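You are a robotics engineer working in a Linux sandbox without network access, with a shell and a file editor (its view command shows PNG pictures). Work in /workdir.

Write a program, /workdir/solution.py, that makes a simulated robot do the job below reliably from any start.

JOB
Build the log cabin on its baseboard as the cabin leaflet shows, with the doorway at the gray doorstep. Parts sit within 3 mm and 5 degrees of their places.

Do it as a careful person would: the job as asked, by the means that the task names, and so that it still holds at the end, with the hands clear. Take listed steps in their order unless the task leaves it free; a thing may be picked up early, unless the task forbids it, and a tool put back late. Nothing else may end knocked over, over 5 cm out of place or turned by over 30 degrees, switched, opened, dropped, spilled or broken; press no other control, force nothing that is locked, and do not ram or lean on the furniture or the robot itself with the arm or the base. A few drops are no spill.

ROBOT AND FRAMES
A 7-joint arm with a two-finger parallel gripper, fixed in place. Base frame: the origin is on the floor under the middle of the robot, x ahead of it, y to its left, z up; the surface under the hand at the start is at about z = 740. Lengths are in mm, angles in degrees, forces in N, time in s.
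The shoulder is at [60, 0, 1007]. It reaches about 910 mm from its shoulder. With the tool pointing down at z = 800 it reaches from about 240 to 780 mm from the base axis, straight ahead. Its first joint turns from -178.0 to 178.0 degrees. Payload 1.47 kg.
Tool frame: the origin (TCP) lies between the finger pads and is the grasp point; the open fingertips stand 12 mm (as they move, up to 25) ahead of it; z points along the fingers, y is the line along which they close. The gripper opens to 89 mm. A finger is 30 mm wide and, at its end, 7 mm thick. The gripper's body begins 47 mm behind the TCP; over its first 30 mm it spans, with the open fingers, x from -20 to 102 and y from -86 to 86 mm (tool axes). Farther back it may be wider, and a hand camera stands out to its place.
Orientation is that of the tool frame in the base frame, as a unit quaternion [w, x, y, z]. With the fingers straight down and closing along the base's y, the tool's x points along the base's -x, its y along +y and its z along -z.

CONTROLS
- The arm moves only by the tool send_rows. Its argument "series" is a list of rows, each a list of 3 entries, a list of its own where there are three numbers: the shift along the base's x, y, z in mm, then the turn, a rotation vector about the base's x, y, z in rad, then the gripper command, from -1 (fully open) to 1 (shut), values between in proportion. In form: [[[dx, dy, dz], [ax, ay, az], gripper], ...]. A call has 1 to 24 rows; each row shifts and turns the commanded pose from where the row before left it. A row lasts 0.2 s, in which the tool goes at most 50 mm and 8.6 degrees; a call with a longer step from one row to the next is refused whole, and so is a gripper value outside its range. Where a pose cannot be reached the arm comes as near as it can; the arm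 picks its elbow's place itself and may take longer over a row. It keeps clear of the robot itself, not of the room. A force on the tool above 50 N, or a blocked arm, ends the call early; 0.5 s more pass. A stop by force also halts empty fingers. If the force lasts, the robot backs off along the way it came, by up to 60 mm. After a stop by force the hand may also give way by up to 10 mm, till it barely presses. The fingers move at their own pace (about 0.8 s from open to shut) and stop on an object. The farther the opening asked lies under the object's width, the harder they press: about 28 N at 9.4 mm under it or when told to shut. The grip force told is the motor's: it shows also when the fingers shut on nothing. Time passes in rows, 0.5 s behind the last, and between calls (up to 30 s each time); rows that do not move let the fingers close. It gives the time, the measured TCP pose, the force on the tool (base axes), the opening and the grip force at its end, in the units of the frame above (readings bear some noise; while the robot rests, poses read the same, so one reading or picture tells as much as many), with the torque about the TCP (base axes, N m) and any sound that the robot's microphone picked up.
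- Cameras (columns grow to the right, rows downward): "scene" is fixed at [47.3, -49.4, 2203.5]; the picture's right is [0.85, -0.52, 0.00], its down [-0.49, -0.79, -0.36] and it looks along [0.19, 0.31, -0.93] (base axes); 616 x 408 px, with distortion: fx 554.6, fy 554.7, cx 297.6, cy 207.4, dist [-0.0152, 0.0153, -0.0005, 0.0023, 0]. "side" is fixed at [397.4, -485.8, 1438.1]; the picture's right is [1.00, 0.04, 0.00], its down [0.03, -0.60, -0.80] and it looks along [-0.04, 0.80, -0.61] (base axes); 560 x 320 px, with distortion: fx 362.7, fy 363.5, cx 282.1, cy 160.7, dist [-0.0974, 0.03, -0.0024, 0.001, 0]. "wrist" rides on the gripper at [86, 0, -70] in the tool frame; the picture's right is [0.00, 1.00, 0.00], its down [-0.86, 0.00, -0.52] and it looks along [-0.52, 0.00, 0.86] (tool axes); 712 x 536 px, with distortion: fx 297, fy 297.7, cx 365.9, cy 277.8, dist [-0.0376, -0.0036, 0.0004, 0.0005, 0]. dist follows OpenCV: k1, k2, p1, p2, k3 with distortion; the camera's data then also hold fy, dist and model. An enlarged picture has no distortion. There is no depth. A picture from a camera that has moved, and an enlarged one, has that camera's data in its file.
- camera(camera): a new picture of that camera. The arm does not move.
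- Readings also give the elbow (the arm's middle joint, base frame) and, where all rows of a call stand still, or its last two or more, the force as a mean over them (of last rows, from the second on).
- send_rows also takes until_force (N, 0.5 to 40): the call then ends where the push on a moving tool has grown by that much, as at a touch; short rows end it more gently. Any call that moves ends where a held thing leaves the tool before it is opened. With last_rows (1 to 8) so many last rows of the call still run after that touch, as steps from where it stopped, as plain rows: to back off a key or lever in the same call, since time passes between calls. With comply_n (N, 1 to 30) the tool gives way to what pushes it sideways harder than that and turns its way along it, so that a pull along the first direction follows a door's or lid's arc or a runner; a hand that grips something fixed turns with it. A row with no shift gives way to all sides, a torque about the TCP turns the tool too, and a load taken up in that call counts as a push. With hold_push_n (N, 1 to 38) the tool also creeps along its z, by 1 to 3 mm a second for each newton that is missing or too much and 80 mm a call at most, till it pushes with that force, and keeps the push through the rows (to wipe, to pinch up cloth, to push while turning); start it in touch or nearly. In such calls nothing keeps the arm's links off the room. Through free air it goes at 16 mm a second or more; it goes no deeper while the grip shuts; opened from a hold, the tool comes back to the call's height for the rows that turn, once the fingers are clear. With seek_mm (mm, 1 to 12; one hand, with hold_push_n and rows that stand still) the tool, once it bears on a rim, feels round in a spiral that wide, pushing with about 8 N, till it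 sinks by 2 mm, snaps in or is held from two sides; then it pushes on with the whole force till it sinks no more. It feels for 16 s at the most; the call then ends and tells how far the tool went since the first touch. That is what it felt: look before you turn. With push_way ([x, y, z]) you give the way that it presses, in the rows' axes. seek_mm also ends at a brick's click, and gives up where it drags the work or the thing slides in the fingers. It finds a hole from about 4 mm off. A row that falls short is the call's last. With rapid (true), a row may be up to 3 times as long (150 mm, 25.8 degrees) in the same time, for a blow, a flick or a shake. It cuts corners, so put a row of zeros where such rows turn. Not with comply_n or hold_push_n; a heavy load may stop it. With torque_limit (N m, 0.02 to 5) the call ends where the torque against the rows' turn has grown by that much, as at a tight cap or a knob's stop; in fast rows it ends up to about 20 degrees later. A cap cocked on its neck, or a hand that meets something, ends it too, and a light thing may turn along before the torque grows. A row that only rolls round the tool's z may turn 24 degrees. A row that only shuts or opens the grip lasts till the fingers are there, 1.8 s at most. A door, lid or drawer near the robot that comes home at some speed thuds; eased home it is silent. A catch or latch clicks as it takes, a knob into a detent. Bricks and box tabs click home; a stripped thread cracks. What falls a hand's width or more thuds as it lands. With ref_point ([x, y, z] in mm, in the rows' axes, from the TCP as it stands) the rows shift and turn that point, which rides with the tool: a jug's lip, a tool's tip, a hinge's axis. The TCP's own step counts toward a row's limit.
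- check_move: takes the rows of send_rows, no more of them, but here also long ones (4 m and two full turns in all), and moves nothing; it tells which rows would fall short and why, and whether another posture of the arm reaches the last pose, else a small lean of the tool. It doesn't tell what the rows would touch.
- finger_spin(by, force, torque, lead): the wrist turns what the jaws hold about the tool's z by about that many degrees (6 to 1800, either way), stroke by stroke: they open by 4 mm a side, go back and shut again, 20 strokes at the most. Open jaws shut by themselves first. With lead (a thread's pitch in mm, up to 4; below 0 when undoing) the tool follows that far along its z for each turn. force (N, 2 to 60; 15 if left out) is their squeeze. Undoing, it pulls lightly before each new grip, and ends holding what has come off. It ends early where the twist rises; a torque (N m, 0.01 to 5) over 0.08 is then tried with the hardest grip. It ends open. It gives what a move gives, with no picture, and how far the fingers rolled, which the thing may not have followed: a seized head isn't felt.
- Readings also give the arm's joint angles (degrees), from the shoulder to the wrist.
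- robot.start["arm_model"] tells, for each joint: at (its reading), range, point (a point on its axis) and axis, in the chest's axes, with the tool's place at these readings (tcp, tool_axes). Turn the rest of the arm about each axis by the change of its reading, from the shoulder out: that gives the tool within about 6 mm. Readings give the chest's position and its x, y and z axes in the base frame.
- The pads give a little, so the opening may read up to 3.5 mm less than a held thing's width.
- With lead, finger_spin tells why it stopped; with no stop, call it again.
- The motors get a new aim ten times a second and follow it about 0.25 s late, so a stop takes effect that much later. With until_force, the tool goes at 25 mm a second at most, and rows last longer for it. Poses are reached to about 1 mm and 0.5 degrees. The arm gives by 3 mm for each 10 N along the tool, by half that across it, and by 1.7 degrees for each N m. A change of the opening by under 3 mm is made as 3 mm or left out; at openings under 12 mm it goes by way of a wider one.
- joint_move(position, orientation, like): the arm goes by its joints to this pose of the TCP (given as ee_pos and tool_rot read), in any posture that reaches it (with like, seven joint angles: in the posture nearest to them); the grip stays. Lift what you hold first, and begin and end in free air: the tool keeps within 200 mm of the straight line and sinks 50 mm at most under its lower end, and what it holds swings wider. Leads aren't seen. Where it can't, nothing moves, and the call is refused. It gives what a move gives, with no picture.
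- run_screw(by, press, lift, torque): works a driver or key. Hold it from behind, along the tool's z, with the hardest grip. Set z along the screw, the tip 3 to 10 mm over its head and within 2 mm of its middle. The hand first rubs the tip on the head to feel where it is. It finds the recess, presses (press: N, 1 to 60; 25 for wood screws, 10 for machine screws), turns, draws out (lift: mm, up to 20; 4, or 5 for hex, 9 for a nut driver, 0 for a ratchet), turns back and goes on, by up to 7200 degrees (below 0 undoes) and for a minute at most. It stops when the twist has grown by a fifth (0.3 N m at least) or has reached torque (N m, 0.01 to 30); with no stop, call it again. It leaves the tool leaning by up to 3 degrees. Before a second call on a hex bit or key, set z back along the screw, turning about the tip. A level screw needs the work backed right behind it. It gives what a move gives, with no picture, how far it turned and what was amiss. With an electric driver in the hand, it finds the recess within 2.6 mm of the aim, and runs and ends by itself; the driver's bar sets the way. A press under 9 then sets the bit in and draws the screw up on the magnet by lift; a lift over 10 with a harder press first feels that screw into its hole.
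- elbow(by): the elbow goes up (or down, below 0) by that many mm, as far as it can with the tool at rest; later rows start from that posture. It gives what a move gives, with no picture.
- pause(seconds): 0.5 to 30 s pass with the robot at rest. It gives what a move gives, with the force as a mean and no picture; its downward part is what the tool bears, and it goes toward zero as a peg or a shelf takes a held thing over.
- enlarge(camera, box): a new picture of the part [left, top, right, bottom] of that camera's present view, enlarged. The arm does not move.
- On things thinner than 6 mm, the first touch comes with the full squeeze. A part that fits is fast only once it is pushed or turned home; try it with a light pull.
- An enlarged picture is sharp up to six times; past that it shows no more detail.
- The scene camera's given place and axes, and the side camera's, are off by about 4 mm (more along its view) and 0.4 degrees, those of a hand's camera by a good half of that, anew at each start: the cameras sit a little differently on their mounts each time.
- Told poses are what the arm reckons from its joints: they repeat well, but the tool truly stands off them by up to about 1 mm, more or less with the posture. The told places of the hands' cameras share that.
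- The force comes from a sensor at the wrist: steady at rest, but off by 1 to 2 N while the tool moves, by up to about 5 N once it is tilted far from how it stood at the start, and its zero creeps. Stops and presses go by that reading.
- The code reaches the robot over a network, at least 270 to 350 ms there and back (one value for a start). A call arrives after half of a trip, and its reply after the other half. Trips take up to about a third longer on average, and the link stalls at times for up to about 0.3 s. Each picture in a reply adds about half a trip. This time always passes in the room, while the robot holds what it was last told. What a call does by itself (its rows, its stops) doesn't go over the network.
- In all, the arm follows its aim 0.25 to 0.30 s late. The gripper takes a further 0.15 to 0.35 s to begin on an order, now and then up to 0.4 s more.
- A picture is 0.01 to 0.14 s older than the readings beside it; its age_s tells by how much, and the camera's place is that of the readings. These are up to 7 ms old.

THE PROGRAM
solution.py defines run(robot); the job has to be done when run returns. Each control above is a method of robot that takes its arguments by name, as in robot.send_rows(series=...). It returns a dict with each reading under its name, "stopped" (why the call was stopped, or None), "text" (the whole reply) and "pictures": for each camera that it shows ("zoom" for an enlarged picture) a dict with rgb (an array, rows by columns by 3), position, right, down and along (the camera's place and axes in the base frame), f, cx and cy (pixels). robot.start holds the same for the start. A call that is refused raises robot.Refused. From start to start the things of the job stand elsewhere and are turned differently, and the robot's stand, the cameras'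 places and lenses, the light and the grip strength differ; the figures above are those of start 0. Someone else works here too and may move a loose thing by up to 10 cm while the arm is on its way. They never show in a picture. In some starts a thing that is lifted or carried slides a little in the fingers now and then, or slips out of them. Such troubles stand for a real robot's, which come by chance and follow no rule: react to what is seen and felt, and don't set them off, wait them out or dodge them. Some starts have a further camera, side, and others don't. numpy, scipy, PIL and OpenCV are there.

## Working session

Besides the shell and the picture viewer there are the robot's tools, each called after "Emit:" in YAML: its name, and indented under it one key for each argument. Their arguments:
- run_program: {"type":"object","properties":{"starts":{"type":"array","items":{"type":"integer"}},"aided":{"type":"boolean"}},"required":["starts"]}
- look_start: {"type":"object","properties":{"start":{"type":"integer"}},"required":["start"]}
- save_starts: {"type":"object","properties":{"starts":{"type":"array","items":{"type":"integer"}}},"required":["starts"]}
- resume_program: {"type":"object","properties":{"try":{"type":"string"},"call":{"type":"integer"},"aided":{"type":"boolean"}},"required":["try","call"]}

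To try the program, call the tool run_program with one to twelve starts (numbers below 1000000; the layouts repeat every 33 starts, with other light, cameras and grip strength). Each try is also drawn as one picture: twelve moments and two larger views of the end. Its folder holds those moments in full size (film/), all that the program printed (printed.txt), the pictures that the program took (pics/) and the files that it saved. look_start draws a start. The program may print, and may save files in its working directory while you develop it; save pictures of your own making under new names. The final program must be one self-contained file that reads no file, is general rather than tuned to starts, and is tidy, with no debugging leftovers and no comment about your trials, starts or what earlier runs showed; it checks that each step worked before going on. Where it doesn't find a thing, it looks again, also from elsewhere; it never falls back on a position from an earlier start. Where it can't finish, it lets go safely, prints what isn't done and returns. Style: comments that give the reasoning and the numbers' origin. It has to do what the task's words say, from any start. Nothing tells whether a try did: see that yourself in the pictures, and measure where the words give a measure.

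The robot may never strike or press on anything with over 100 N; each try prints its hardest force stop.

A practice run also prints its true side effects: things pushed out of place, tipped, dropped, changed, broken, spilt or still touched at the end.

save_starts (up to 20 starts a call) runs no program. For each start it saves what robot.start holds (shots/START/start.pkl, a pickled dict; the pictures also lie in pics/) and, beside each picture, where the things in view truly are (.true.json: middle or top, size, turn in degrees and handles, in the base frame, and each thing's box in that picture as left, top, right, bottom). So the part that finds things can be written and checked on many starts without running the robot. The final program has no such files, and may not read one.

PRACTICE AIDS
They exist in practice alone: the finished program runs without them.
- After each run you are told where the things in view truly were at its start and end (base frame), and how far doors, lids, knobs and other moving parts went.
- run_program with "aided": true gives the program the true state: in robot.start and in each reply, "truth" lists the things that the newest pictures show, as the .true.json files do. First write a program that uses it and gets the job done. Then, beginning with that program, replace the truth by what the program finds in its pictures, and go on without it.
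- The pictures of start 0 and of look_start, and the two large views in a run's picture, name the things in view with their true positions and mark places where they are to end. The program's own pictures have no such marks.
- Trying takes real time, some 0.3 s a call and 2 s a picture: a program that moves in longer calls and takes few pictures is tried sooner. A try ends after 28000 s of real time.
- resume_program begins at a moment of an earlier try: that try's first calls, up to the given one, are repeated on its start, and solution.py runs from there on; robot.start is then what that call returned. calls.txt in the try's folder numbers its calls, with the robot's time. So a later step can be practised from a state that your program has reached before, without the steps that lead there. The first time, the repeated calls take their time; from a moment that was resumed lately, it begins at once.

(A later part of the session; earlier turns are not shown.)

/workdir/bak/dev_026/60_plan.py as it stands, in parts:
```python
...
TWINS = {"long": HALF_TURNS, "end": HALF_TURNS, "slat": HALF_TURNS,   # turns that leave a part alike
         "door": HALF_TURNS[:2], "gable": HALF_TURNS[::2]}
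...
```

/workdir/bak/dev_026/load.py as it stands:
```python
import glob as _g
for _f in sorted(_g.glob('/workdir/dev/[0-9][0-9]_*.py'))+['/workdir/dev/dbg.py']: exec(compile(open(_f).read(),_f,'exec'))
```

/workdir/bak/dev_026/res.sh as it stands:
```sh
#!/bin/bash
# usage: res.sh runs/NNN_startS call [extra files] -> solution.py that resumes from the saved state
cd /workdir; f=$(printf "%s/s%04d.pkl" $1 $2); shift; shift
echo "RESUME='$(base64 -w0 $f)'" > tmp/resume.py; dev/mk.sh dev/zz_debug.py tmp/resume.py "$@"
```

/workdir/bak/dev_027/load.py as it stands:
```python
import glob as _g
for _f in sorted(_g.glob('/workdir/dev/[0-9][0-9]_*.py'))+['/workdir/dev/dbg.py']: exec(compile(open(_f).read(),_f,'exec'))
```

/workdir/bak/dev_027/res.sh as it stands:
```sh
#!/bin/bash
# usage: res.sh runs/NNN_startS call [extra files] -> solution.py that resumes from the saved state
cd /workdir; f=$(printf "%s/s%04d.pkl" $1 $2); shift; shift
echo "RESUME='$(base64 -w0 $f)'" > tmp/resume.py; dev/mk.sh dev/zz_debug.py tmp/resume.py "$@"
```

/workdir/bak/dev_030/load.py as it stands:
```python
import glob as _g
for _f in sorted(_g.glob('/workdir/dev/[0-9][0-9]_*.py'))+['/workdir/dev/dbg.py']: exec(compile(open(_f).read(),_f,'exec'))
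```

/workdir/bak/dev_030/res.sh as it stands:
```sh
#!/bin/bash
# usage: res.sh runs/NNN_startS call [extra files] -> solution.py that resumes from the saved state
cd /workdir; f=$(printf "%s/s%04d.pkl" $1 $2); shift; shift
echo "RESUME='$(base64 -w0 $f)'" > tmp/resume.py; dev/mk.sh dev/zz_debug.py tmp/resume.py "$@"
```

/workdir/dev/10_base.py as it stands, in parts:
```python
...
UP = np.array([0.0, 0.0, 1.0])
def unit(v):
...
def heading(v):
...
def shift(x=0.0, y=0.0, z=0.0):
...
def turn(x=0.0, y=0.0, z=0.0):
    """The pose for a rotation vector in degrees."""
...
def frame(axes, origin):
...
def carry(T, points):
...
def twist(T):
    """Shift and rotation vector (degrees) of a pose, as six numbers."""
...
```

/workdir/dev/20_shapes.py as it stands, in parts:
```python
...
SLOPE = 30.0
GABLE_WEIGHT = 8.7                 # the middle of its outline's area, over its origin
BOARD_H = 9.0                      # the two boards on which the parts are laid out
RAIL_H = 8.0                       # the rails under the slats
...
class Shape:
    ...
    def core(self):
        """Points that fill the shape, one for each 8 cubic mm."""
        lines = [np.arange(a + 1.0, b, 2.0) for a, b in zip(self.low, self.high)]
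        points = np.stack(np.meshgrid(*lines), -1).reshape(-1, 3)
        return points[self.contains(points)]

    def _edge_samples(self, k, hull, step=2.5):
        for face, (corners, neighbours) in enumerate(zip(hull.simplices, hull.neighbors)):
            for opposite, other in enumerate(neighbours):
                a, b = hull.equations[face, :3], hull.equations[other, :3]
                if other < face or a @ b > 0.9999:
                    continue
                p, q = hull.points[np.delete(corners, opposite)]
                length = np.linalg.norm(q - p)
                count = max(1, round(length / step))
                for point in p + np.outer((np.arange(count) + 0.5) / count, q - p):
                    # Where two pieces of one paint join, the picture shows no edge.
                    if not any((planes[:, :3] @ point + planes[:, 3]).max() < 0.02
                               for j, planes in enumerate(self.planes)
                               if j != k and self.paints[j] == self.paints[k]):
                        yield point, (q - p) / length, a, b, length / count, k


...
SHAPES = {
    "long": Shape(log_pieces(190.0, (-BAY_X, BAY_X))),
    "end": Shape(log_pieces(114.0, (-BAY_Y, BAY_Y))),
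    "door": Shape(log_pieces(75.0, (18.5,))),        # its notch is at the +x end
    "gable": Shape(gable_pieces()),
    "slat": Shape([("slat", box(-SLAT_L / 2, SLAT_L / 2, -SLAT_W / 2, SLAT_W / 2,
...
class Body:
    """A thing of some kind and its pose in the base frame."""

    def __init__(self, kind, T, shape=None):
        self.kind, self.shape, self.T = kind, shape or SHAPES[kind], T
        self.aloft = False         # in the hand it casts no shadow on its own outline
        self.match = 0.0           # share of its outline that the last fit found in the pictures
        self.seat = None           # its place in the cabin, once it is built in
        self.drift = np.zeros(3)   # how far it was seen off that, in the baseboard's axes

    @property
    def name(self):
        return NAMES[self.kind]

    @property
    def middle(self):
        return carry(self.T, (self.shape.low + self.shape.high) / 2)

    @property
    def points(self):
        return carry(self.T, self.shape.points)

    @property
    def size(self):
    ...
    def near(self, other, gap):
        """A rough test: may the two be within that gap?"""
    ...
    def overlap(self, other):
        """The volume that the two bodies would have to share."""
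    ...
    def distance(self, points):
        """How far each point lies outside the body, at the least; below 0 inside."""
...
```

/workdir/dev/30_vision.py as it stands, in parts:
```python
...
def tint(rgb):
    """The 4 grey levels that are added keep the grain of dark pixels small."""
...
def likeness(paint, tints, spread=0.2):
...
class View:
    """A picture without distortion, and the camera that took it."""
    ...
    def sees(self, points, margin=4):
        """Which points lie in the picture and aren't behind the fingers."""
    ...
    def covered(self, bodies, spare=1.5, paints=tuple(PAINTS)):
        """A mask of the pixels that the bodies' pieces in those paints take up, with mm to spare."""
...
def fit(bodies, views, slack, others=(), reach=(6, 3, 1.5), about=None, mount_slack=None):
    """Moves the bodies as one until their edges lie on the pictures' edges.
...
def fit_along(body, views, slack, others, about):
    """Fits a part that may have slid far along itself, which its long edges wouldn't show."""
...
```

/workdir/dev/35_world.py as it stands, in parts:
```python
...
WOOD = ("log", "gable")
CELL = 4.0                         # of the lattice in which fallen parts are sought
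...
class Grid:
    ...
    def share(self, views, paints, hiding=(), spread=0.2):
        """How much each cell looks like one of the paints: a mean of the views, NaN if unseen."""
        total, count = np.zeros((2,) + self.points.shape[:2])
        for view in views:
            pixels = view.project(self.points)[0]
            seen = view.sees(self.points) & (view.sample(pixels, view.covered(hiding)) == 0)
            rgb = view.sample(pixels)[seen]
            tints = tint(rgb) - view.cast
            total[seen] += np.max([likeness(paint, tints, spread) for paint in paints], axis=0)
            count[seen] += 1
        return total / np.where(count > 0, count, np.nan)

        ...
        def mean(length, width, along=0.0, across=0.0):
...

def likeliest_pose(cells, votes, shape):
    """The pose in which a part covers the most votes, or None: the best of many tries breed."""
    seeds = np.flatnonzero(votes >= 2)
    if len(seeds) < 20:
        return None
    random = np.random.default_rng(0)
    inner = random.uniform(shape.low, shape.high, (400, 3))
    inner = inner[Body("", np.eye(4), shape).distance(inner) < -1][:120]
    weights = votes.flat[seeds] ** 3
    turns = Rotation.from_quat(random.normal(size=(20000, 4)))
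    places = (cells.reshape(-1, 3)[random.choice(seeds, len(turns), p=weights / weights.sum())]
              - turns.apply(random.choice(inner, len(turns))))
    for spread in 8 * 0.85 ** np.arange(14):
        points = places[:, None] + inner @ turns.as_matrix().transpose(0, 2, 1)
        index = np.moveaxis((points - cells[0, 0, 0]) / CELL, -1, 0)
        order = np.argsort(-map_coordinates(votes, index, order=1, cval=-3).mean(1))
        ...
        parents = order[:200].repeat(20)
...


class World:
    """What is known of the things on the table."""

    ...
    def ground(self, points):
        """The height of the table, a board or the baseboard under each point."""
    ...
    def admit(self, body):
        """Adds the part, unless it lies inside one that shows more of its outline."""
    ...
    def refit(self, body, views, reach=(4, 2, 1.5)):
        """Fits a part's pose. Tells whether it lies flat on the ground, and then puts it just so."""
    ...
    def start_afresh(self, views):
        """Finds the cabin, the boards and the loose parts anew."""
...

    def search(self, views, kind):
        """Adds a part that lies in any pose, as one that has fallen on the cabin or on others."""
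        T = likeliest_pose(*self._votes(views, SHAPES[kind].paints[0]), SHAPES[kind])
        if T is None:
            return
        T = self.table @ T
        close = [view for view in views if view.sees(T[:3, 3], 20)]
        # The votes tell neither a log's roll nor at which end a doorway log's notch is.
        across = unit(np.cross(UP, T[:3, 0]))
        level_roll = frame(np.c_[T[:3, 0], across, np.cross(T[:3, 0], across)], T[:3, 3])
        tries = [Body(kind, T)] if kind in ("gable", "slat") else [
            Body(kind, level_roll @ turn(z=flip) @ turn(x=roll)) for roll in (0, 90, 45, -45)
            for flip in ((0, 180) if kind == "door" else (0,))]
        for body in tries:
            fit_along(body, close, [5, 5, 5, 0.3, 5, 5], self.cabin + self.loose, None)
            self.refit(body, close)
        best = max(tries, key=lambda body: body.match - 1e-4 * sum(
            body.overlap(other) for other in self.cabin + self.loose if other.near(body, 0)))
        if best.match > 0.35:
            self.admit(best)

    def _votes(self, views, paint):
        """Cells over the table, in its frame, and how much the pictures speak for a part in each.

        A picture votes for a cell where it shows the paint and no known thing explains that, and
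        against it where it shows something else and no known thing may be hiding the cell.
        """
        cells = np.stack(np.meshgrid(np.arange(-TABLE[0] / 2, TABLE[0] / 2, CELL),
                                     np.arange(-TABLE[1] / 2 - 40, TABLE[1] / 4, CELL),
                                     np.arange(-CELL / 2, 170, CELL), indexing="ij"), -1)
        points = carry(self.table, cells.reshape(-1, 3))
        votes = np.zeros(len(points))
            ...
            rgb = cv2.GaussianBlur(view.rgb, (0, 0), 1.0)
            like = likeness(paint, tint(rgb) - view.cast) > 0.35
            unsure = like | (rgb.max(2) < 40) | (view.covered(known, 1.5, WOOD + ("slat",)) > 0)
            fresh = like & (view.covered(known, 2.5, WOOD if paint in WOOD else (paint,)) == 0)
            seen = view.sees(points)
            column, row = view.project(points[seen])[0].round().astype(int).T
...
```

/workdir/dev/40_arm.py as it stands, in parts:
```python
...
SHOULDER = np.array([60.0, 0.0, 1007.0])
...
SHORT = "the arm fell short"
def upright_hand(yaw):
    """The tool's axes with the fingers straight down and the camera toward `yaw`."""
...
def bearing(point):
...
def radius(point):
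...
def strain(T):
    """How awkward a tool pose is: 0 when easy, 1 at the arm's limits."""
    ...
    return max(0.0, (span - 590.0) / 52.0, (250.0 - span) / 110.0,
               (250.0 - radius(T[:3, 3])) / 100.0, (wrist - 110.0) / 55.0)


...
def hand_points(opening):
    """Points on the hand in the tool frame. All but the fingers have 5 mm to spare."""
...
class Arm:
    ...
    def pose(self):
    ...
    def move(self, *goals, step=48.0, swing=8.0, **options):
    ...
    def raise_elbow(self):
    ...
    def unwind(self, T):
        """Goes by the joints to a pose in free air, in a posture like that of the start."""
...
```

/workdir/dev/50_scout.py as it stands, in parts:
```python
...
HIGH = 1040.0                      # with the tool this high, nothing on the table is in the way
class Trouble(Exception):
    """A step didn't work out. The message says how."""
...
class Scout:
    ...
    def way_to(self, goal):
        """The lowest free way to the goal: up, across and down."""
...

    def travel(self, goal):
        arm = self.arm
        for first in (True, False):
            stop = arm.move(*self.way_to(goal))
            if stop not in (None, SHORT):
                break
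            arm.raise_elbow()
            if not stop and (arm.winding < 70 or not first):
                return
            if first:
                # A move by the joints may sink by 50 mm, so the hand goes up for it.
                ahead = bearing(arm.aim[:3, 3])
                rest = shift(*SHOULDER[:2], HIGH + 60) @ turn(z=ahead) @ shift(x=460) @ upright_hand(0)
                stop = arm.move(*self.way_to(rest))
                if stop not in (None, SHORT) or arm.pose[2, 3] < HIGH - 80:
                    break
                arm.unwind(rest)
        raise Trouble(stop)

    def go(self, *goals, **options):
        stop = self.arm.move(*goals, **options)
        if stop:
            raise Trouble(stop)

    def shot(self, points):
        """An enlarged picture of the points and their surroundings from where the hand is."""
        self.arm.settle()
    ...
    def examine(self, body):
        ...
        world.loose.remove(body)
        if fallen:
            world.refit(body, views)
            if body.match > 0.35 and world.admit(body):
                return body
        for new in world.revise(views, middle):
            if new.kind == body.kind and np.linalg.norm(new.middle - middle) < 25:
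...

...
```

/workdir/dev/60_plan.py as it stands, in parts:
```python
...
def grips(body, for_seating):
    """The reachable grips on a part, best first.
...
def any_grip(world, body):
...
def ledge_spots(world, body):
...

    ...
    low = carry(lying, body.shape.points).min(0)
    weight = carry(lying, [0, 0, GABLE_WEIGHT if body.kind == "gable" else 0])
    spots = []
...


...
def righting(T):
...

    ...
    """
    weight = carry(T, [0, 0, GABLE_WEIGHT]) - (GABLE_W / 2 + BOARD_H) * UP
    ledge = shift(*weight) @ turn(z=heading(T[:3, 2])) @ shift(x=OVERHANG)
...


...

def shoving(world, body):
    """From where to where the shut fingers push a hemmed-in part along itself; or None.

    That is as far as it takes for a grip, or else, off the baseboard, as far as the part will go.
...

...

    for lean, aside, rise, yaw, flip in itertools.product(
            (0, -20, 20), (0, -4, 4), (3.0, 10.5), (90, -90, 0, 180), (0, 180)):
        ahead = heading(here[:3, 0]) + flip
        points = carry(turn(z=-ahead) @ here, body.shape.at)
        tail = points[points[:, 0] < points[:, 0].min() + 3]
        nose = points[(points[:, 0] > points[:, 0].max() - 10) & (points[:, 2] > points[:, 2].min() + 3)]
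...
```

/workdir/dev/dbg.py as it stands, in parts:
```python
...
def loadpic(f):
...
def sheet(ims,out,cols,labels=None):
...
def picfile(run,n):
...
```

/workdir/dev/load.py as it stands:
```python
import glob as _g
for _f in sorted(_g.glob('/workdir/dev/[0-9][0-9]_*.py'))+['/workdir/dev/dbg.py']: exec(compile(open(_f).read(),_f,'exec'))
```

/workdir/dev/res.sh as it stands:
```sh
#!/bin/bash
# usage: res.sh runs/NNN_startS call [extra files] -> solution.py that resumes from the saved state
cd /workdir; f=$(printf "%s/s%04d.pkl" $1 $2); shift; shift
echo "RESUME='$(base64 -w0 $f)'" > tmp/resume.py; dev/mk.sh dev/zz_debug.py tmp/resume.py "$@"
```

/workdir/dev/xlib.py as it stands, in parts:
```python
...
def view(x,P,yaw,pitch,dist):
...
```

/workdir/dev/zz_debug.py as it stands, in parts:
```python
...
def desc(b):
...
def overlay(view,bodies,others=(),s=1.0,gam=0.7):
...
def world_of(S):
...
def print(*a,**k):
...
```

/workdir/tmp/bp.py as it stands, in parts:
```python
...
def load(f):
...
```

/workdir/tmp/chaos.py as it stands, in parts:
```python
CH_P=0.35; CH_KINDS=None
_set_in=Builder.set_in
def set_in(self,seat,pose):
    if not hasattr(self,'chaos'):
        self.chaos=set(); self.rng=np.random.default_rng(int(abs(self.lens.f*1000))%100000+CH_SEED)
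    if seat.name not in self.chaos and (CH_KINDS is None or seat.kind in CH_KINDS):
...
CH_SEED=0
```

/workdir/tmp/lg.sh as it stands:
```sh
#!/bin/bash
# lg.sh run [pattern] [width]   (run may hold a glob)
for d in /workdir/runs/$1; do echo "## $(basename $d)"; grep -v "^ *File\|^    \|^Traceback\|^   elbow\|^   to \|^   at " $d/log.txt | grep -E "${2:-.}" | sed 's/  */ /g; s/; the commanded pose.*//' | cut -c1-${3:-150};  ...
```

```bash
cd /workdir && cat > tmp/ed.py <<'E'
def sub(f,a,b):
    f='/workdir/dev/'+f; s=open(f).read(); assert s.count(a)==1,(f,a,s.count(a)); open(f,'w').write(s.replace(a,b))
def between(f,a,b,new):
    f='/workdir/dev/'+f; s=open(f).read(); assert s.count(a)==1,(f,a,s.count(a)); i=s.index(a); j=s.index(b,i+1) if b else len(s); open(f,'w').write(s[:i]+new+s[j:])
E
python3 - <<'E'
exec(open('/workdir/tmp/ed.py').read())
between('35_world.py','def likeliest_pose(','class World:','''def likely_poses(cells, votes, shape):
    """Poses in which a part covers the most votes: of many random tries, the best ones breed.

    Pictures from above leave a tall heap of votes over and under a part, into which it would
    also fit on end. So each of its axes gets its turn as the most upright one.
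    """
    seeds = np.flatnonzero(votes >= 2)
    random = np.random.default_rng(0)
    inner = random.choice(shape.core, 120)
    weights = votes.flat[seeds] ** 3
    for axis in range(3) if len(seeds) >= 20 else ():
        turns = Rotation.from_quat(random.normal(size=(12000, 4)))
        turns = turns[abs(turns.as_matrix()[:, 2]).argmax(1) == axis]
        turns = Rotation.concatenate([turns] * 3)
        places = (cells.reshape(-1, 3)[random.choice(seeds, len(turns), p=weights / weights.sum())]
                  - turns.apply(random.choice(inner, len(turns))))
        for spread in 8 * 0.85 ** np.arange(14):
            points = places[:, None] + inner @ turns.as_matrix().transpose(0, 2, 1)
            index = np.moveaxis((points - cells[0, 0, 0]) / CELL, -1, 0)
            order = np.argsort(-map_coordinates(votes, index, order=1, cval=-3).mean(1))
            best = frame(turns[order[0]].as_matrix(), places[order[0]])
            parents = order[:150].repeat(20)
            noise = random.normal(0, spread, (len(parents), 6)) * [2, 0.6, 0.6, 1.5, 0.8, 0.8]
            places = places[parents] + turns[parents].apply(noise[:, :3])
            turns = turns[parents] * Rotation.from_rotvec(noise[:, 3:], degrees=True)
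        yield best


''')
between('35_world.py','    def search(self, views, kind):','    def _votes(','''    def search(self, views, kind):
        """Adds a part that lies in any pose, as one that has fallen on the cabin or on others."""
        cells, votes = self._votes(views, SHAPES[kind].paints[0])
        tries = [Body(kind, self.table @ T) for T in likely_poses(cells, votes, SHAPES[kind])]
        for body in tries:
            close = [view for view in views if view.sees(body.middle, 20)]
            fit([body], close, [8, 8, 8, 12, 8, 8], self.cabin + self.loose, (8, 4, 2))
        for body in sorted(tries, key=lambda body: -body.match)[:2]:
            if self.confirm(body, [view for view in views if view.sees(body.middle, 20)]):
                return

    def confirm(self, body, views):
        """Fits a fallen part, whose roll and whose ends may have been mistaken; adds it if it shows."""
        along = body.T[:3, 0]
        across = unit(np.cross(UP, along))
        unrolled = frame(np.c_[along, across, np.cross(along, across)], body.T[:3, 3])
        # Where the pictures hardly tell, a log is likeliest to be upright, as it fell.
        starts = [(0.0, body.T)] if body.kind in ("gable", "slat") else [
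            (favour, unrolled @ turn(z=flip) @ turn(x=roll))
            for roll, favour in ((0, 0.05), (90, 0.02), (45, 0.0), (-45, 0.0))
            for flip in ((0, 180) if body.kind == "door" else (0,))]
        others, tries = self.cabin + self.loose, []
        for favour, body.T in starts:
            fit_along(body, views, [5, 5, 5, 0.3, 5, 5], others, None)
            self.refit(body, views)
            shared = sum(body.overlap(other) for other in others if other.near(body, 0))
            tries.append((body.match + favour - 1e-4 * shared, body.match, body.T))
        _, body.match, body.T = max(tries, key=lambda item: item[0])
        return body.match > 0.35 and self.admit(body)

''')
sub('50_scout.py','''        if fallen:
            world.refit(body, views)
            if body.match > 0.35 and world.admit(body):
                return body
''','''        if fallen and world.confirm(body, views):
            return body
''')
sub('35_world.py','''            like = likeness(paint, tint(rgb) - view.cast) > 0.35
''','''            tints = tint(rgb) - view.cast
            like = likeness(paint, tints) > 0.35
''')
sub('35_world.py','''            fresh = like & (view.covered(known, 2.5, WOOD if paint in WOOD else (paint,)) == 0)
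''','''            # The two woods can be told apart only in good light.
            alike = [other for other in WOOD if paint in WOOD and other != paint]
            distinct = (rgb.max(2) > 60) & np.all([likeness(other, tints) < 0.2 for other in alike], 0)
            fresh = like & (view.covered(known, 2.5, [paint]) == 0) & (
                distinct | (view.covered(known, 2.5, alike) == 0))
''')
E
cat > tmp/t32.py <<'E'
exec(open('/workdir/dev/load.py').read())
import sys
def stock_views(run,n):
    S=pickle.load(open('runs/%s/k%04d.pkl'%(run,n),'rb')); w=world_of(S)
    calls=[int(l.split()[0]) for l in open('/workdir/runs/%s/calls.txt'%run) if l.strip().endswith('enlarge')]
    end=min(int(l.split()[0]) for l in open('runs/%s/log.txt'%run) if 'stock done' in l and int(l.split()[0])>n)
    return w,[View(loadpic(picfile(run,c)),0.0,S['mount'],S['cast']) for c in calls if n<c<=end]
if __name__=='__main__':
  _c=World.confirm
  def confirm(self,body,views):
        d=desc(body); r=_c(self,body,views); print('  ',len(views),d,'->',desc(body),r); return r
  World.confirm=confirm
  for a in sys.argv[1:]:
    run,n=a.split(':'); w,views=stock_views(run,int(n)); views=views[:15]
    w.start_afresh(views[:10]); print(a,dict(w.missing),dict(w.surplus),len(views))
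    for kind in list(w.missing):
        t=time.time(); w.search(views,kind); print('  ',dict(w.missing),'%.0f s'%(time.time()-t))
E
python3 tmp/t32.py 031_start17:1139 031_start24:986 031_start17:492 031_start17:177 031_start24:492 031_start1:863 031_start1:515 030_start1:551 030_start17:598
```

```text
031_start17:1139 {'gable': 1} {} 15
   9 gable [466.5 323.  849.5] yaw -144.6 pitch -0.5 roll 34.4 m 0.36 -> gable [466.6 322.9 849.4] yaw -144.6 pitch -0.4 roll 34.0 m 0.36 True
   {} 6 s
031_start24:986 {'gable': 1} {} 15
   9 gable [408.8  44.4 855.7] yaw -179.3 pitch -1.1 roll 37.0 m 0.32 -> gable [409.1  44.8 856.4] yaw -179.5 pitch -0.3 roll 37.1 m 0.32 False
   9 gable [408.7  44.5 855.8] yaw -179.3 pitch -1.2 roll 37.0 m 0.32 -> gable [409.2  44.8 856.4] yaw -179.5 pitch -0.3 roll 37.1 m 0.32 False
   {'gable': 1} 8 s
031_start17:492 {'long': 1} {'end': 1} 15
   10 long [351.3 336.9 782.4] yaw 84.0 pitch 19.0 roll 161.1 m 0.68 -> long [349.9 338.4 777. ] yaw 84.0 pitch 20.0 roll 45.1 m 0.51 True
   {} 11 s
031_start17:177 {'door': 1} {} 15
   10 door [465.4 335.3 781.3] yaw 161.2 pitch -19.1 roll 26.0 m 0.49 -> door [465.  335.5 781.9] yaw 160.4 pitch -18.5 roll 92.3 m 0.57 True
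   {} 12 s
031_start24:492 {'long': 1} {'door': 1} 15
   10 long [363.5 154.1 800.5] yaw -132.7 pitch -26.0 roll 153.3 m 0.23 -> long [348.6 138.  791.3] yaw -134.4 pitch -19.8 roll 44.0 m 0.47 True
   {} 11 s
031_start1:863 {'long': 1} {} 15
   7 long [449.3 415.  825.2] yaw 137.1 pitch 0.1 roll -178.6 m 0.75 -> long [449.3 415.1 825.3] yaw 137.1 pitch 0.1 roll 0.8 m 0.75 True
   {} 10 s
031_start1:515 {'long': 1} {'end': 1} 15
   10 long [367.2 348.5 796. ] yaw 124.7 pitch 12.9 roll -168.6 m 0.50 -> long [367.2 348.7 794.5] yaw 124.4 pitch 13.3 roll 0.7 m 0.49 True
   {} 12 s
030_start1:551 {'door': 1} {} 15
   9 door [343.4 397.5 786.5] yaw 136.6 pitch 6.1 roll 125.8 m 0.65 -> door [343.6 397.5 787.4] yaw 136.6 pitch 6.1 roll -45.9 m 0.60 True
   {} 12 s
030_start17:598 {'door': 1} {} 15
   10 door [419.3 297.7 782. ] yaw -53.6 pitch 17.2 roll -178.1 m 0.60 -> door [419.2 297.6 782. ] yaw -53.6 pitch 17.1 roll 0.5 m 0.60 True
   {} 12 s
```

```bash
cd /workdir && cat > tmp/t33.py <<'E'
import sys; A=sys.argv[1:]; __name__='x'
exec(open('/workdir/tmp/t32.py').read())
run,n=A[0].split(':'); w,views=stock_views(run,int(n)); views=views[:15]
w.start_afresh(views[:10]); kind=list(w.missing)[0]
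cells,votes=w._votes(views,SHAPES[kind].paints[0])
bs=[Body(kind,w.table@T) for T in likely_poses(cells,votes,SHAPES[kind])]
ims=[]
for b in bs:
    print(desc(b)); close=[v for v in views if v.sees(b.middle,20)]
    for k in range(3):
        fit([b],close,[8,8,8,12,8,8],w.cabin+w.loose,(8,4,2)); print('   ',desc(b))
b=max(bs,key=lambda b:b.match)
sheet([overlay(v,[b],w.cabin,0.7) for v in views[10:15]],'tmp/a.png',3)
E
python3 tmp/t33.py 031_start24:986
```

```text
gable [404.8  48.9 824.9] yaw 155.5 pitch 80.1 roll -145.7 m 0.00
    gable [408.9  52.8 822.3] yaw 179.3 pitch 76.1 roll -164.0 m 0.09
    gable [406.5  57.7 823. ] yaw -178.8 pitch 76.5 roll -177.4 m 0.13
    gable [407.5  58.1 821.3] yaw -178.2 pitch 74.4 roll -179.9 m 0.13
gable [407.1  44.5 850.2] yaw -178.7 pitch -3.6 roll 30.7 m 0.00
    gable [408.7  44.5 855.8] yaw -179.3 pitch -1.2 roll 37.0 m 0.32
    gable [409.   44.8 856.2] yaw -179.5 pitch -0.4 roll 37.1 m 0.32
    gable [409.   44.8 856.2] yaw -179.5 pitch -0.4 roll 37.0 m 0.32
gable [407.6  44.  850.7] yaw -179.1 pitch -2.6 roll 28.2 m 0.00
    gable [408.8  44.4 855.7] yaw -179.3 pitch -1.1 roll 37.0 m 0.32
    gable [409.   44.8 856.2] yaw -179.5 pitch -0.4 roll 37.0 m 0.32
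    gable [409.   44.8 856.2] yaw -179.5 pitch -0.5 roll 37.1 m 0.32
```

View /workdir/tmp/a.png

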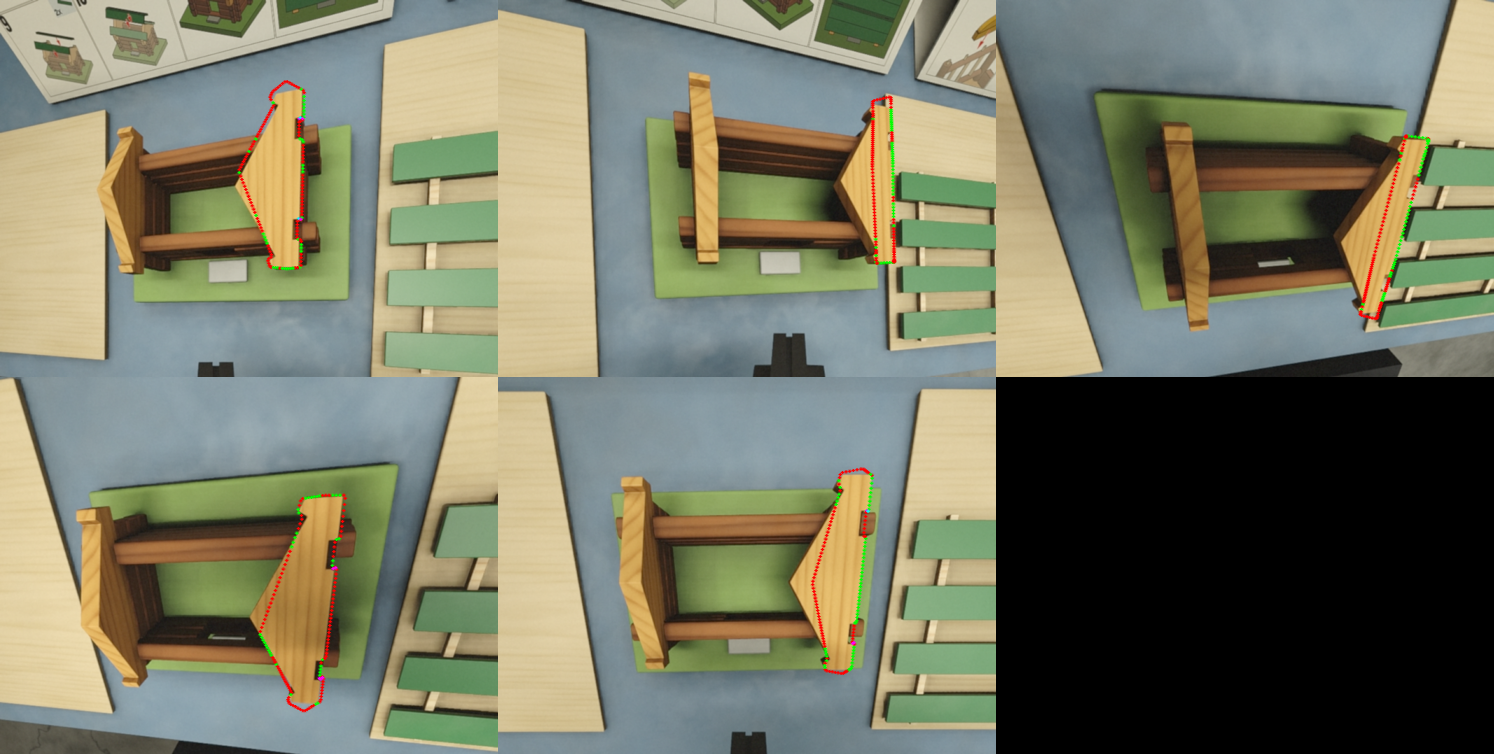

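```bash
cd /workdir && python3 - <<'E'
exec(open('/workdir/tmp/ed.py').read())
between('35_world.py','    def confirm(self, body, views):','    def _votes(','''    def confirm(self, body, views):
        """Fits a fallen part, whose roll and whose ends may have been mistaken; adds it if it shows."""
        along, across = body.T[:3, 0], unit(np.cross(UP, body.T[:3, 0]))
        unrolled = frame(np.c_[along, across, np.cross(along, across)], carry(body.T, body.shape.weight))
        starts = [unrolled @ turn(z=flip) @ turn(x=roll) @ shift(*-body.shape.weight)
                  for roll in range(0, 360 if body.kind == "gable" else 180, 30)
                  for flip in ((0, 180) if body.kind == "door" else (0,))]
        others, tries = self.cabin + self.loose, []
        for body.T in [body.T] + starts:
            fit([body], views, [6, 6, 6, 10, 5, 5], others, (8, 4, 2))
            shared = sum(body.overlap(other) for other in others if other.near(body, 0))
            # Where the pictures hardly tell, a part is likeliest to be upright, as it fell.
            tries.append((body.match - 1e-4 * shared + 0.05 * body.T[2, 2] ** 2, body.T))
        body.T = max(tries, key=lambda item: item[0])[1]
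        fit_along(body, views, [5, 5, 5, 5, 5, 5], others, None)
        self.refit(body, views)
        return body.match > 0.35 and self.admit(body)

''')
sub('20_shapes.py','''    def _edge_samples(self, k, hull, step=2.5):''','''    @property
    def weight(self):
        """The middle of its weight."""
        return self.core.mean(0)

    def _edge_samples(self, k, hull, step=2.5):''')
sub('60_plan.py','''def shoving(world, body):
    """From where to where the shut fingers push a hemmed-in part along itself; or None.
''','''def shoving(world, body):
    """From where to where the shut fingers push a hemmed-in part, along or aside; or None.
''')
sub('60_plan.py','''(90, -90, 0, 180), (0, 180)):''','''(90, -90, 0, 180), (90, 270, 0, 180)):''')
sub('60_plan.py','''points[:, 0].min() + 3]''','''points[:, 0].min() + (8 if flip % 180 else 3)]''')
sub('40_arm.py','''               (250.0 - radius(T[:3, 3])) / 100.0, (wrist - 110.0) / 55.0)''','''               (250.0 - min(radius(T[:3, 3]), radius(SHOULDER + out))) / 100.0, (wrist - 110.0) / 55.0)''')
between('50_scout.py','    def travel(self, goal):','    def go(self','''    def travel(self, goal):
        """Goes there in free air. Where its joints must swing far, the arm needs a second go."""
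        arm = self.arm
        for attempt, pace in enumerate((1.0, 0.6, 0.6, 0.4, 0.4)):
            stop = arm.move(*self.way_to(goal), step=48.0 * pace, swing=8.0 * pace)
            if stop not in (None, SHORT):
                break
            arm.raise_elbow()
            if not stop and (arm.winding < 70 or attempt > 1):
                return
            if arm.winding >= 70 or attempt == 2:
                self.straighten()
        raise Trouble(stop)

    def straighten(self):
        """Resets the arm's posture. A move by the joints may sink by 50 mm, so the hand goes up."""
        arm = self.arm
        rest = (shift(*SHOULDER[:2], HIGH + 40) @ turn(z=bearing(arm.aim[:3, 3])) @ shift(x=530)
                @ upright_hand(0))
        stop = arm.move(*self.way_to(rest))
        if stop not in (None, SHORT):
            raise Trouble(stop)
        if arm.pose[2, 3] > HIGH - 80:
            arm.unwind(rest)

''')
E
python3 - <<'E'
exec(open('/workdir/dev/load.py').read())
print(SHAPES['gable'].weight, SHAPES['door'].weight, strain(shift(60+530,0,1080)@upright_hand(0)))
w=world_of('/workdir/runs/031_start1/k1217.pkl')
b=[b for b in w.loose if b.kind=='long'][0]; b.match=.65; print(desc(b))
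t=time.time(); r=shoving(w,b); print(r and [x[:3,3] for x in r],time.time()-t)
w=world_of('/workdir/runs/031_start1/s1137.pkl')
b=[b for b in w.loose if b.kind=='long'][0]; b.match=.65; print(desc(b))
t=time.time(); print(any_grip(w,b),time.time()-t); r=shoving(w,b); print(r and [x[:3,3] for x in r],time.time()-t)
E
python3 tmp/t32.py 031_start17:1139 031_start24:986 031_start17:492 031_start17:177 031_start24:492 031_start1:863 031_start1:515 030_start1:551 030_start17:598
```

```text
[ 0.   -0.2   8.52] [-2.69 -0.12  0.01] 0.0
long [748.1  66.5 748. ] yaw 46.4 pitch -0.0 roll 90.0 m 0.65
[array([731.61,  82.18, 775.57]), array([746.11,  68.4 , 775.57])] 1.4409914016723633
long [659.9 -22.6 751. ] yaw 46.3 pitch -0.1 roll -44.7 m 0.65
None 2.199190139770508
[array([642.91,  -6.37, 778.81]), array([679.07, -40.9 , 778.81])] 15.464645147323608
031_start17:1139 {'gable': 1} {} 15
   9 gable [466.5 323.  849.5] yaw -144.6 pitch -0.5 roll 34.4 m 0.36 -> gable [462.8 328.3 837.1] yaw -144.5 pitch -0.3 roll 90.1 m 0.61 True
   {} 9 s
031_start24:986 {'gable': 1} {} 15
   9 gable [408.8  44.4 855.7] yaw -179.3 pitch -1.1 roll 37.0 m 0.32 -> gable [408.8  51.2 836.9] yaw -179.6 pitch -0.2 roll 90.6 m 0.59 True
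   {} 9 s
031_start17:492 {'long': 1} {'end': 1} 15
   10 long [351.3 336.9 782.4] yaw 84.0 pitch 19.0 roll 161.1 m 0.68 -> long [349.9 338.4 777.2] yaw 84.0 pitch 20.1 roll 45.6 m 0.52 True
   {} 7 s
031_start17:177 {'door': 1} {} 15
   10 door [465.4 335.3 781.3] yaw 161.2 pitch -19.1 roll 26.0 m 0.49 -> door [464.9 335.2 782.1] yaw 160.8 pitch -18.5 roll 102.0 m 0.59 True
   {} 7 s
031_start24:492 {'long': 1} {'door': 1} 15
   10 long [363.5 154.1 800.5] yaw -132.7 pitch -26.0 roll 153.3 m 0.23 -> long [348.9 138.3 791.2] yaw -134.3 pitch -19.6 roll 40.4 m 0.45 True
   {} 7 s
031_start1:863 {'long': 1} {} 15
   7 long [449.3 415.  825.2] yaw 137.1 pitch 0.1 roll -178.6 m 0.75 -> long [449.3 415.  825.3] yaw 137.1 pitch 0.1 roll -178.5 m 0.75 True
   {} 7 s
031_start1:515 {'long': 1} {'end': 1} 15
   10 long [367.2 348.5 796. ] yaw 124.7 pitch 12.9 roll -168.6 m 0.50 -> long [367.7 349.2 794.4] yaw 124.6 pitch 12.9 roll 135.1 m 0.64 True
   {} 7 s
030_start1:551 {'door': 1} {} 15
   9 door [343.4 397.5 786.5] yaw 136.6 pitch 6.1 roll 125.8 m 0.65 -> door [343.5 397.4 786.3] yaw 136.6 pitch 6.0 roll 63.4 m 0.72 True
   {} 6 s
030_start17:598 {'door': 1} {} 15
   10 door [419.3 297.7 782. ] yaw -53.6 pitch 17.2 roll -178.1 m 0.60 -> door [419.3 297.7 782. ] yaw -53.6 pitch 17.2 roll -178.1 m 0.61 True
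   {} 7 s
```

```bash
cd /workdir && python3 - <<'E'
exec(open('/workdir/tmp/ed.py').read())
sub('20_shapes.py','np.arange(a + 1.0, b, 2.0)','np.arange(a + 1 + (b - a) % 2 / 2, b, 2.0)')
sub('20_shapes.py','''GABLE_WEIGHT = 8.7                 # the middle of its outline's area, over its origin
''','')
sub('60_plan.py','''carry(lying, [0, 0, GABLE_WEIGHT if body.kind == "gable" else 0])''','''carry(lying, body.shape.weight)''')
sub('60_plan.py','''carry(T, [0, 0, GABLE_WEIGHT])''','''carry(T, SHAPES["gable"].weight)''')
sub('35_world.py','''sum(body.overlap(other) for other in others if other.near(body, 0))''','''sum(body.overlap(other) for other in self.cabin if other.near(body, 0))''')
s=open('tmp/chaos.py').read().replace("int(abs(self.lens.f*1000))%100000+CH_SEED","int(abs(self.world.base.T[0,3]*1000))+CH_SEED"); open('tmp/chaos.py','w').write(s)
exec(open('/workdir/dev/load.py').read())
print({k:SHAPES[k].weight for k in TWINS})
E
sed -i 's/^CH_P=0.35; CH_KINDS=None/CH_P=0.7; CH_KINDS=("gable","slat")/' tmp/chaos.py; ls runs/031_start17/s*.pkl | tail -22 | xargs -n1 basename | tr '\n' ' '; grep "fetch" runs/031_start17/log.txt | grep "gable" | head -3;  grep "fetch" runs/031_start24/log.txt | grep "gable" | head -3; grep "fetch left gable" runs/027*/log.txt
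```

```text
{'long': array([0., 0., 0.]), 'end': array([0., 0., 0.]), 'slat': array([0., 0., 0.]), 'door': array([-2.02,  0.  ,  0.  ]), 'gable': array([0.  , 0.  , 8.86])}
s1042.pkl s1048.pkl s1082.pkl s1114.pkl s1209.pkl s1215.pkl s1281.pkl s1288.pkl s1360.pkl s1367.pkl s1439.pkl s1445.pkl s1514.pkl s1521.pkl s1589.pkl s1596.pkl s1667.pkl s1673.pkl s1744.pkl s1750.pkl s1820.pkl s1827.pkl 1082 fetch left gable of course 7
1114 fetch right gable of course 7
1209 fetch right gable of course 7
929 fetch left gable of course 7
961 fetch right gable of course 7
1058 fetch right gable of course 7
runs/027_start0/log.txt:502 fetch left gable of course 7
runs/027_start11/log.txt:700 fetch left gable of course 7
runs/027_start11/log.txt:727 fetch left gable of course 7
runs/027_start13/log.txt:586 fetch left gable of course 7
runs/027_start2/log.txt:561 fetch left gable of course 7
runs/027_start22/log.txt:945 fetch left gable of course 7
runs/027_start25/log.txt:590 fetch left gable of course 7
runs/027_start25/log.txt:622 fetch left gable of course 7
runs/027_start25/log.txt:649 fetch left gable of course 7
runs/027_start25/log.txt:682 fetch left gable of course 7
runs/027_start28/log.txt:641 fetch left gable of course 7
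runs/027_start28/log.txt:656 fetch left gable of course 7
runs/027_start28/log.txt:687 fetch left gable of course 7
runs/027_start9/log.txt:554 fetch left gable of course 7
runs/027_start9/log.txt:605 fetch left gable of course 7
```

```bash
cd /workdir && dev/res.sh runs/031_start17 1082 tmp/chaos.py
```

```text
(no output)
```

Emit:
resume_program:
  try: "031_start17"
  call: 1082

```text
start 17: the program ran to its end; ended at 3101 s after 744 calls; force stops 0; side effects: none; picture: runs/032_start17/film.png
truly, at the start (base frame, mm): cabin baseboard middle [424.0, 373.0, 755.0], turned -54.0 degrees; end wall log middle [3.0, 512.0, 747.0], turned -44.0 degrees; end wall log middle [134.0, 431.0, 759.0], turned -81.0 degrees; doorway log middle [283.0, 516.0, 759.0], turned 45.0 degrees; doorway log middle [354.0, 587.0, 759.0], turned 45.0 degrees; long wall log middle [166.0, 612.0, 759.0], turned -45.0 degrees; end wall log middle [4.0, 618.0, 757.0], turned 150.0 degrees; end wall log middle [182.0, 468.0, 759.0], turned -45.0 degrees; doorway log middle [625.0, -46.0, 759.0], turned 170.0 degrees; doorway log middle [777.0, 101.0, 759.0], turned 43.0 degrees; long wall log middle [198.0, 643.0, 759.0], turned -45.0 degrees; end wall log middle [111.0, 603.0, 759.0], turned -45.0 degrees; end wall log middle [214.0, 500.0, 759.0], turned -45.0 degrees; long wall log middle [230.0, 675.0, 759.0], turned -45.0 degrees; long wall log middle [262.0, 707.0, 759.0], turned -45.0 degrees; cabin gable middle [670.0, 236.0, 775.0], turned -50.0 degrees
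truly, at the end (base frame, mm): cabin baseboard middle [424.0, 373.0, 755.0], turned -54.0 degrees; end wall log middle [475.0, 316.0, 809.0], turned -144.0 degrees; end wall log middle [386.0, 439.0, 771.0], turned -144.0 degrees; doorway log middle [365.0, 402.0, 800.0], turned -55.0 degrees; doorway log middle [433.0, 309.0, 780.0], turned 126.0 degrees; long wall log middle [461.0, 400.0, 780.0], turned 126.0 degrees; end wall log middle [385.0, 439.0, 809.0], turned 36.0 degrees; end wall log middle [475.0, 316.0, 771.0], turned -144.0 degrees; doorway log middle [365.0, 402.0, 780.0], turned -54.0 degrees; doorway log middle [434.0, 309.0, 800.0], turned 125.0 degrees; long wall log middle [461.0, 400.0, 800.0], turned -54.0 degrees; end wall log middle [476.0, 316.0, 790.0], turned -144.0 degrees; end wall log middle [385.0, 439.0, 790.0], turned -145.0 degrees; long wall log middle [461.0, 399.0, 819.0], turned 126.0 degrees; long wall log middle [400.0, 355.0, 819.0], turned 126.0 degrees; cabin gable middle [386.0, 439.0, 845.0], turned 36.0 degrees
With 6 parts to go: chaos drop.
With 4 parts to go: chaos drop.
With 2 parts to go: chaos drop.
With 1 parts to go: the roof slat can't be gripped.
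With 1 parts to go: the roof slat can't be gripped.
With 1 parts to go: the roof slat can't be gripped.
With 1 parts to go: the roof slat can't be gripped.
With 1 parts to go: the roof slat can't be gripped.
With 1 parts to go: the roof slat can't be gripped.
With 1 parts to go: the roof slat can't be gripped.
With 1 parts to go: the roof slat can't be gripped.
With 1 parts to go: the roof slat can't be gripped.
With 1 parts to go: the roof slat can't be gripped.
```

```bash
cd /workdir; tmp/lg.sh "032*" "DROP|TROUBLE|stock|unwind|short|SLIP|shove|PRINT|==|undone|Error|put|pick" 170
```

```text
## 032_start17
1099 pick gable [670.6 234.8 775.1] yaw 129.4 pitch 0.0 roll -0.0 m 0.73 hold [-0. -0. 28.2] lean 0 open 26.4 -> 14.4
1103 DROP left gable of course 7 [ 0.7 -40.6 153.4]
TROUBLE With 6 parts to go: chaos drop.
1108 stock: missing {'gable': 1} surplus {}
1161 stock done: missing {} surplus {} ['gable [398.2 351.8 855.5] yaw 69.1 pitch 0.2 roll 0.2 m 0.67']
1176 pick gable [398.2 352. 855.1] yaw 69.1 pitch 0.1 roll 0.0 m 0.72 hold [ 0. -0. 28.2] lean 0 open 26.4 -> 14.4
1191 == left gable of course 7 off 0.30 [-0.1 0.9 -0.1 0.1 0.2 0.2] m 0.60 t 2048
1198 == left gable of course 7 off 0.31 [-0.1 0.9 0.2 0.1 0.2 0.2] m 0.61 t 2058
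1213 pick gable [769.7 186.7 775.1] yaw 129.5 pitch -0.0 roll -0.0 m 0.75 hold [ 3.9 -0. 31.6] lean 10 open 26.4 -> 14.4
1237 == right gable of course 7 off 0.43 [-0.9 -0.7 -0.6 0.1 0.2 -0.1] m 0.64 t 2128
1254 pick slat [508.5 80.4 760.5] yaw 129.3 pitch -0.0 roll 0.0 m 0.72 hold [-12. 0. 23.] lean 0 open 52.6 -> 32.8
1258 DROP lower back roof slat [ 63.5 -44.7 177.4]
TROUBLE With 4 parts to go: chaos drop.
1263 stock: missing {'slat': 1} surplus {}
1298 stock done: missing {} surplus {} ['slat [342.3 258.5 757.2] yaw 85.3 pitch 7.2 roll -7.4 m 0.60']
1305 == left gable of course 7 off 0.32 [-0. 1. -0.1 0. 0.3 0. ] m 0.61 t 2241
1311 == right gable of course 7 off 0.38 [-0.7 -0.9 -0.1 0.1 0.2 0. ] m 0.63 t 2250
1328 pick slat [342.7 258.3 756.4] yaw 85.3 pitch 7.1 roll -7.0 m 0.75 hold [-12. 0. 23.] lean 10 open 44.6 -> 33.2
1343 == lower back roof slat off 0.19 [-0.2 0.5 -0.2 0.9 -0.1 -0. ] m 0.77 t 2308
1359 pick slat [552.7 116.6 760.5] yaw 129.5 pitch -0.0 roll -0.0 m 0.74 hold [-12. 0. 23.] lean 0 open 52.6 -> 32.8
1375 == lower front roof slat off 0.32 [-0.9 0.2 0.3 0.8 -0.1 -0. ] m 0.77 t 2365
1391 pick slat [596.5 153. 760.5] yaw 129.7 pitch -0.0 roll -0.0 m 0.72 hold [-12. 0. 23.] lean 0 open 52.6 -> 32.8
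1395 DROP upper back roof slat [-46.4 19.3 193.2]
TROUBLE With 2 parts to go: chaos drop.
1400 stock: missing {'slat': 1} surplus {}
1432 stock done: missing {} surplus {} []
1438 == lower back roof slat off 0.20 [-0.2 0.6 -0.1 1. -0.1 -0.1] m 0.76 t 2468
1445 == lower front roof slat off 0.34 [-0.9 0.3 0.3 0.8 -0. -0.1] m 0.78 t 2478
1463 pick slat [640.5 189.2 760.5] yaw 129.9 pitch 0.0 roll -0.0 m 0.72 hold [-12. 0. 23.] lean 0 open 44.6 -> 32.8
1478 == upper back roof slat off 0.28 [-0.5 0.6 0.2 -0.4 -0.1 -0. ] m 0.65 t 2536
TROUBLE With 1 parts to go: the roof slat can't be gripped.
TROUBLE With 1 parts to go: the roof slat can't be gripped.
1492 stock: missing {} surplus {}
1524 stock done: missing {} surplus {} []
TROUBLE With 1 parts to go: the roof slat can't be gripped.
1531 stock: missing {} surplus {}
1567 stock done: missing {} surplus {} []
TROUBLE With 1 parts to go: the roof slat can't be gripped.
1575 stock: missing {} surplus {}
1610 stock done: missing {} surplus {} []
TROUBLE With 1 parts to go: the roof slat can't be gripped.
1617 stock: missing {} surplus {}
1653 stock done: missing {} surplus {} []
TROUBLE With 1 parts to go: the roof slat can't be gripped.
1660 stock: missing {} surplus {}
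1696 stock done: missing {} surplus {} []
TROUBLE With 1 parts to go: the roof slat can't be gripped.
1703 stock: missing {} surplus {}
1736 stock done: missing {} surplus {} []
TROUBLE With 1 parts to go: the roof slat can't be gripped.
1743 stock: missing {} surplus {}
1779 stock done: missing {} surplus {} []
TROUBLE With 1 parts to go: the roof slat can't be gripped.
1786 stock: missing {} surplus {}
1819 stock done: missing {} surplus {} []
TROUBLE With 1 parts to go: the roof slat can't be gripped.
undone ['upper front roof slat']
```

```bash
cd /workdir && grep examine runs/032_start17/log.txt | tail -3; ls runs/032_start17/pics | tail -4; tail -12 runs/032_start17/calls.txt; python3 tmp/m.py 3 0.6 $(ls runs/032_start17/pics/*_zoom.png | sort -V | tail -3)
```

```text
1742  examine slat [503.1 492.7 743.2] yaw 133.4 pitch -0.1 roll -2.9 m 0.73
1785  examine slat [503.  492.6 743.6] yaw 133.4 pitch -0.1 roll -2.9 m 0.75
1825  examine slat [503.  492.4 743.1] yaw 133.4 pitch -0.0 roll -2.8 m 0.75
1900_zoom.json
1900_zoom.png
1903_zoom.json
1903_zoom.png
1815 3077.6 s pause
1816 3077.9 s enlarge
1817 3080.7 s send_rows
1818 3082.0 s pause
1819 3082.3 s enlarge
1820 3092.1 s send_rows
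1821 3093.5 s pause
1822 3093.8 s enlarge
1823 3096.1 s send_rows
1824 3097.4 s pause
1825 3097.7 s enlarge
1826 3100.4 s send_rows
```

View /workdir/tmp/a.png

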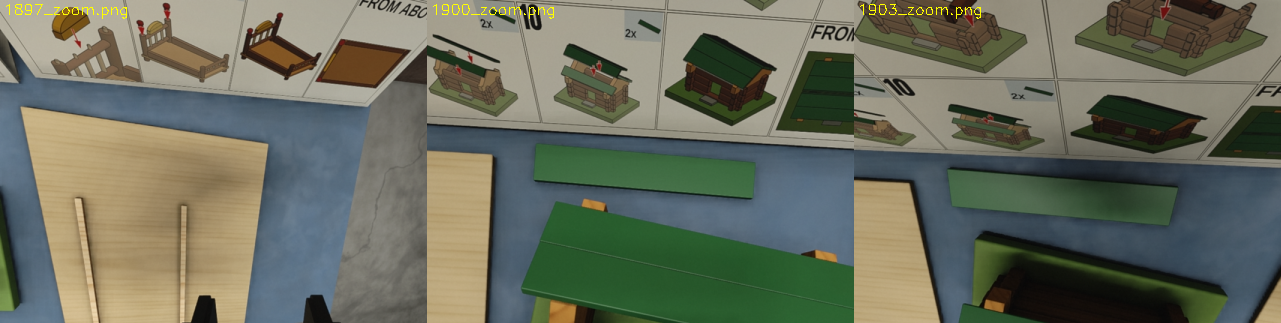

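```bash
cd /workdir && cat > tmp/t34.py <<'E'
exec(open('/workdir/dev/load.py').read())
import sys
S=pickle.load(open('runs/032_start17/k1786.pkl','rb')); w=world_of(S)
b=w.loose[0]; print(desc(b)); b.match=.7
print('table z',w.table[2,3],'slat in base',twist(inv(w.base.T)@b.T), 'in table',carry(inv(w.table),b.middle))
print('ground',w.ground(b.points))
for l in w.lumps: print('lump',l.distance(b.points).round(1), carry(inv(w.base.T)@l.T,l.shape.points[::2])[:,:2].round(0).tolist() if l.distance(b.points).min()<60 else '')
for l in w.boards: print('board',carry(inv(w.base.T),l.points[::2])[:,:2].round(0).tolist())
b.T=shift(*b.middle[:2],w.table[2,3]+3)@turn(z=heading(b.T[:3,0]))
rows=[]
for g in grips(b,False):
    P=carry(g.T,hand_points(round(g.opening)))
    d={k:min(x.distance(P).min() for x in L) for k,L in (('lump',w.lumps),('cabin',w.cabin),('board',w.boards))}
    rows.append((min(d.values()),d,twist(inv(b.T)@g.T@turn(x=180)),g.opening))
rows.sort(key=lambda r:-r[0]); print(len(rows))
for r in rows[:8]: print({k:round(v,1) for k,v in r[1].items()},r[2].round(0),r[3])
print(any_grip(w,b))
E
python3 tmp/t34.py
```

```text
slat [503.  492.6 743.6] yaw 133.4 pitch -0.1 roll -2.9 m 0.00
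table z 740.511641236418 slat in base [ -52.55  125.85  -18.73   -0.25    4.12 -172.19] in table [-24.48  59.76   3.04]
ground [749.51 749.51 749.51 749.51 749.51 749.51 749.51 749.51]
lump [14.  17.2 48.1 48.4  9.1 12.3 42.6 42.9] [[583.0, 269.0], [577.0, 308.0], [475.0, 352.0], [448.0, 353.0], [108.0, 328.0], [-264.0, 227.0], [-275.0, 216.0], [-261.0, 130.0], [-247.0, 123.0], [146.0, 188.0]]
lump [433.9 433.9 433.  433.  234.  234.  233.1 233.1] 
board [[179.0, -149.0], [157.0, 169.0], [468.0, -129.0], [446.0, 189.0]]
board [[-422.0, -252.0], [-474.0, 63.0], [-136.0, -205.0], [-188.0, 109.0]]
board [[-141.0, -174.0], [-193.0, 140.0], [145.0, -128.0], [93.0, 187.0]]
614
{'lump': np.float64(-3.3), 'cabin': np.float64(8.3), 'board': np.float64(-3.5)} [-92.   0.  24.  -0.  -0. 180.] 38.6
{'lump': np.float64(-3.7), 'cabin': np.float64(6.3), 'board': np.float64(-3.5)} [-74.   0.  24.  -0.  -0. 180.] 38.60000000000001
{'lump': np.float64(-3.8), 'cabin': np.float64(5.6), 'board': np.float64(-3.5)} [-68.   0.  24.  -0.   0.  -0.] 38.6
{'lump': np.float64(-4.1), 'cabin': np.float64(4.3), 'board': np.float64(-3.5)} [-57.   0.  24.  -0.  -0. 180.] 38.6
{'lump': np.float64(-4.3), 'cabin': np.float64(3.8), 'board': np.float64(-3.5)} [-50.   0.  24.  -0.   0.  -0.] 38.6
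{'lump': np.float64(-4.5), 'cabin': np.float64(3.2), 'board': np.float64(-3.5)} [-42.   0.  24.  -0.  -0. 180.] 38.60000000000001
{'lump': np.float64(-4.3), 'cabin': np.float64(5.7), 'board': np.float64(-4.5)} [-68.   0.  23.  -0.   0.  -0.] 38.6
{'lump': np.float64(-4.2), 'cabin': np.float64(6.1), 'board': np.float64(-4.5)} [-74.   0.  23.  -0.  -0. 180.] 38.60000000000001
None
```

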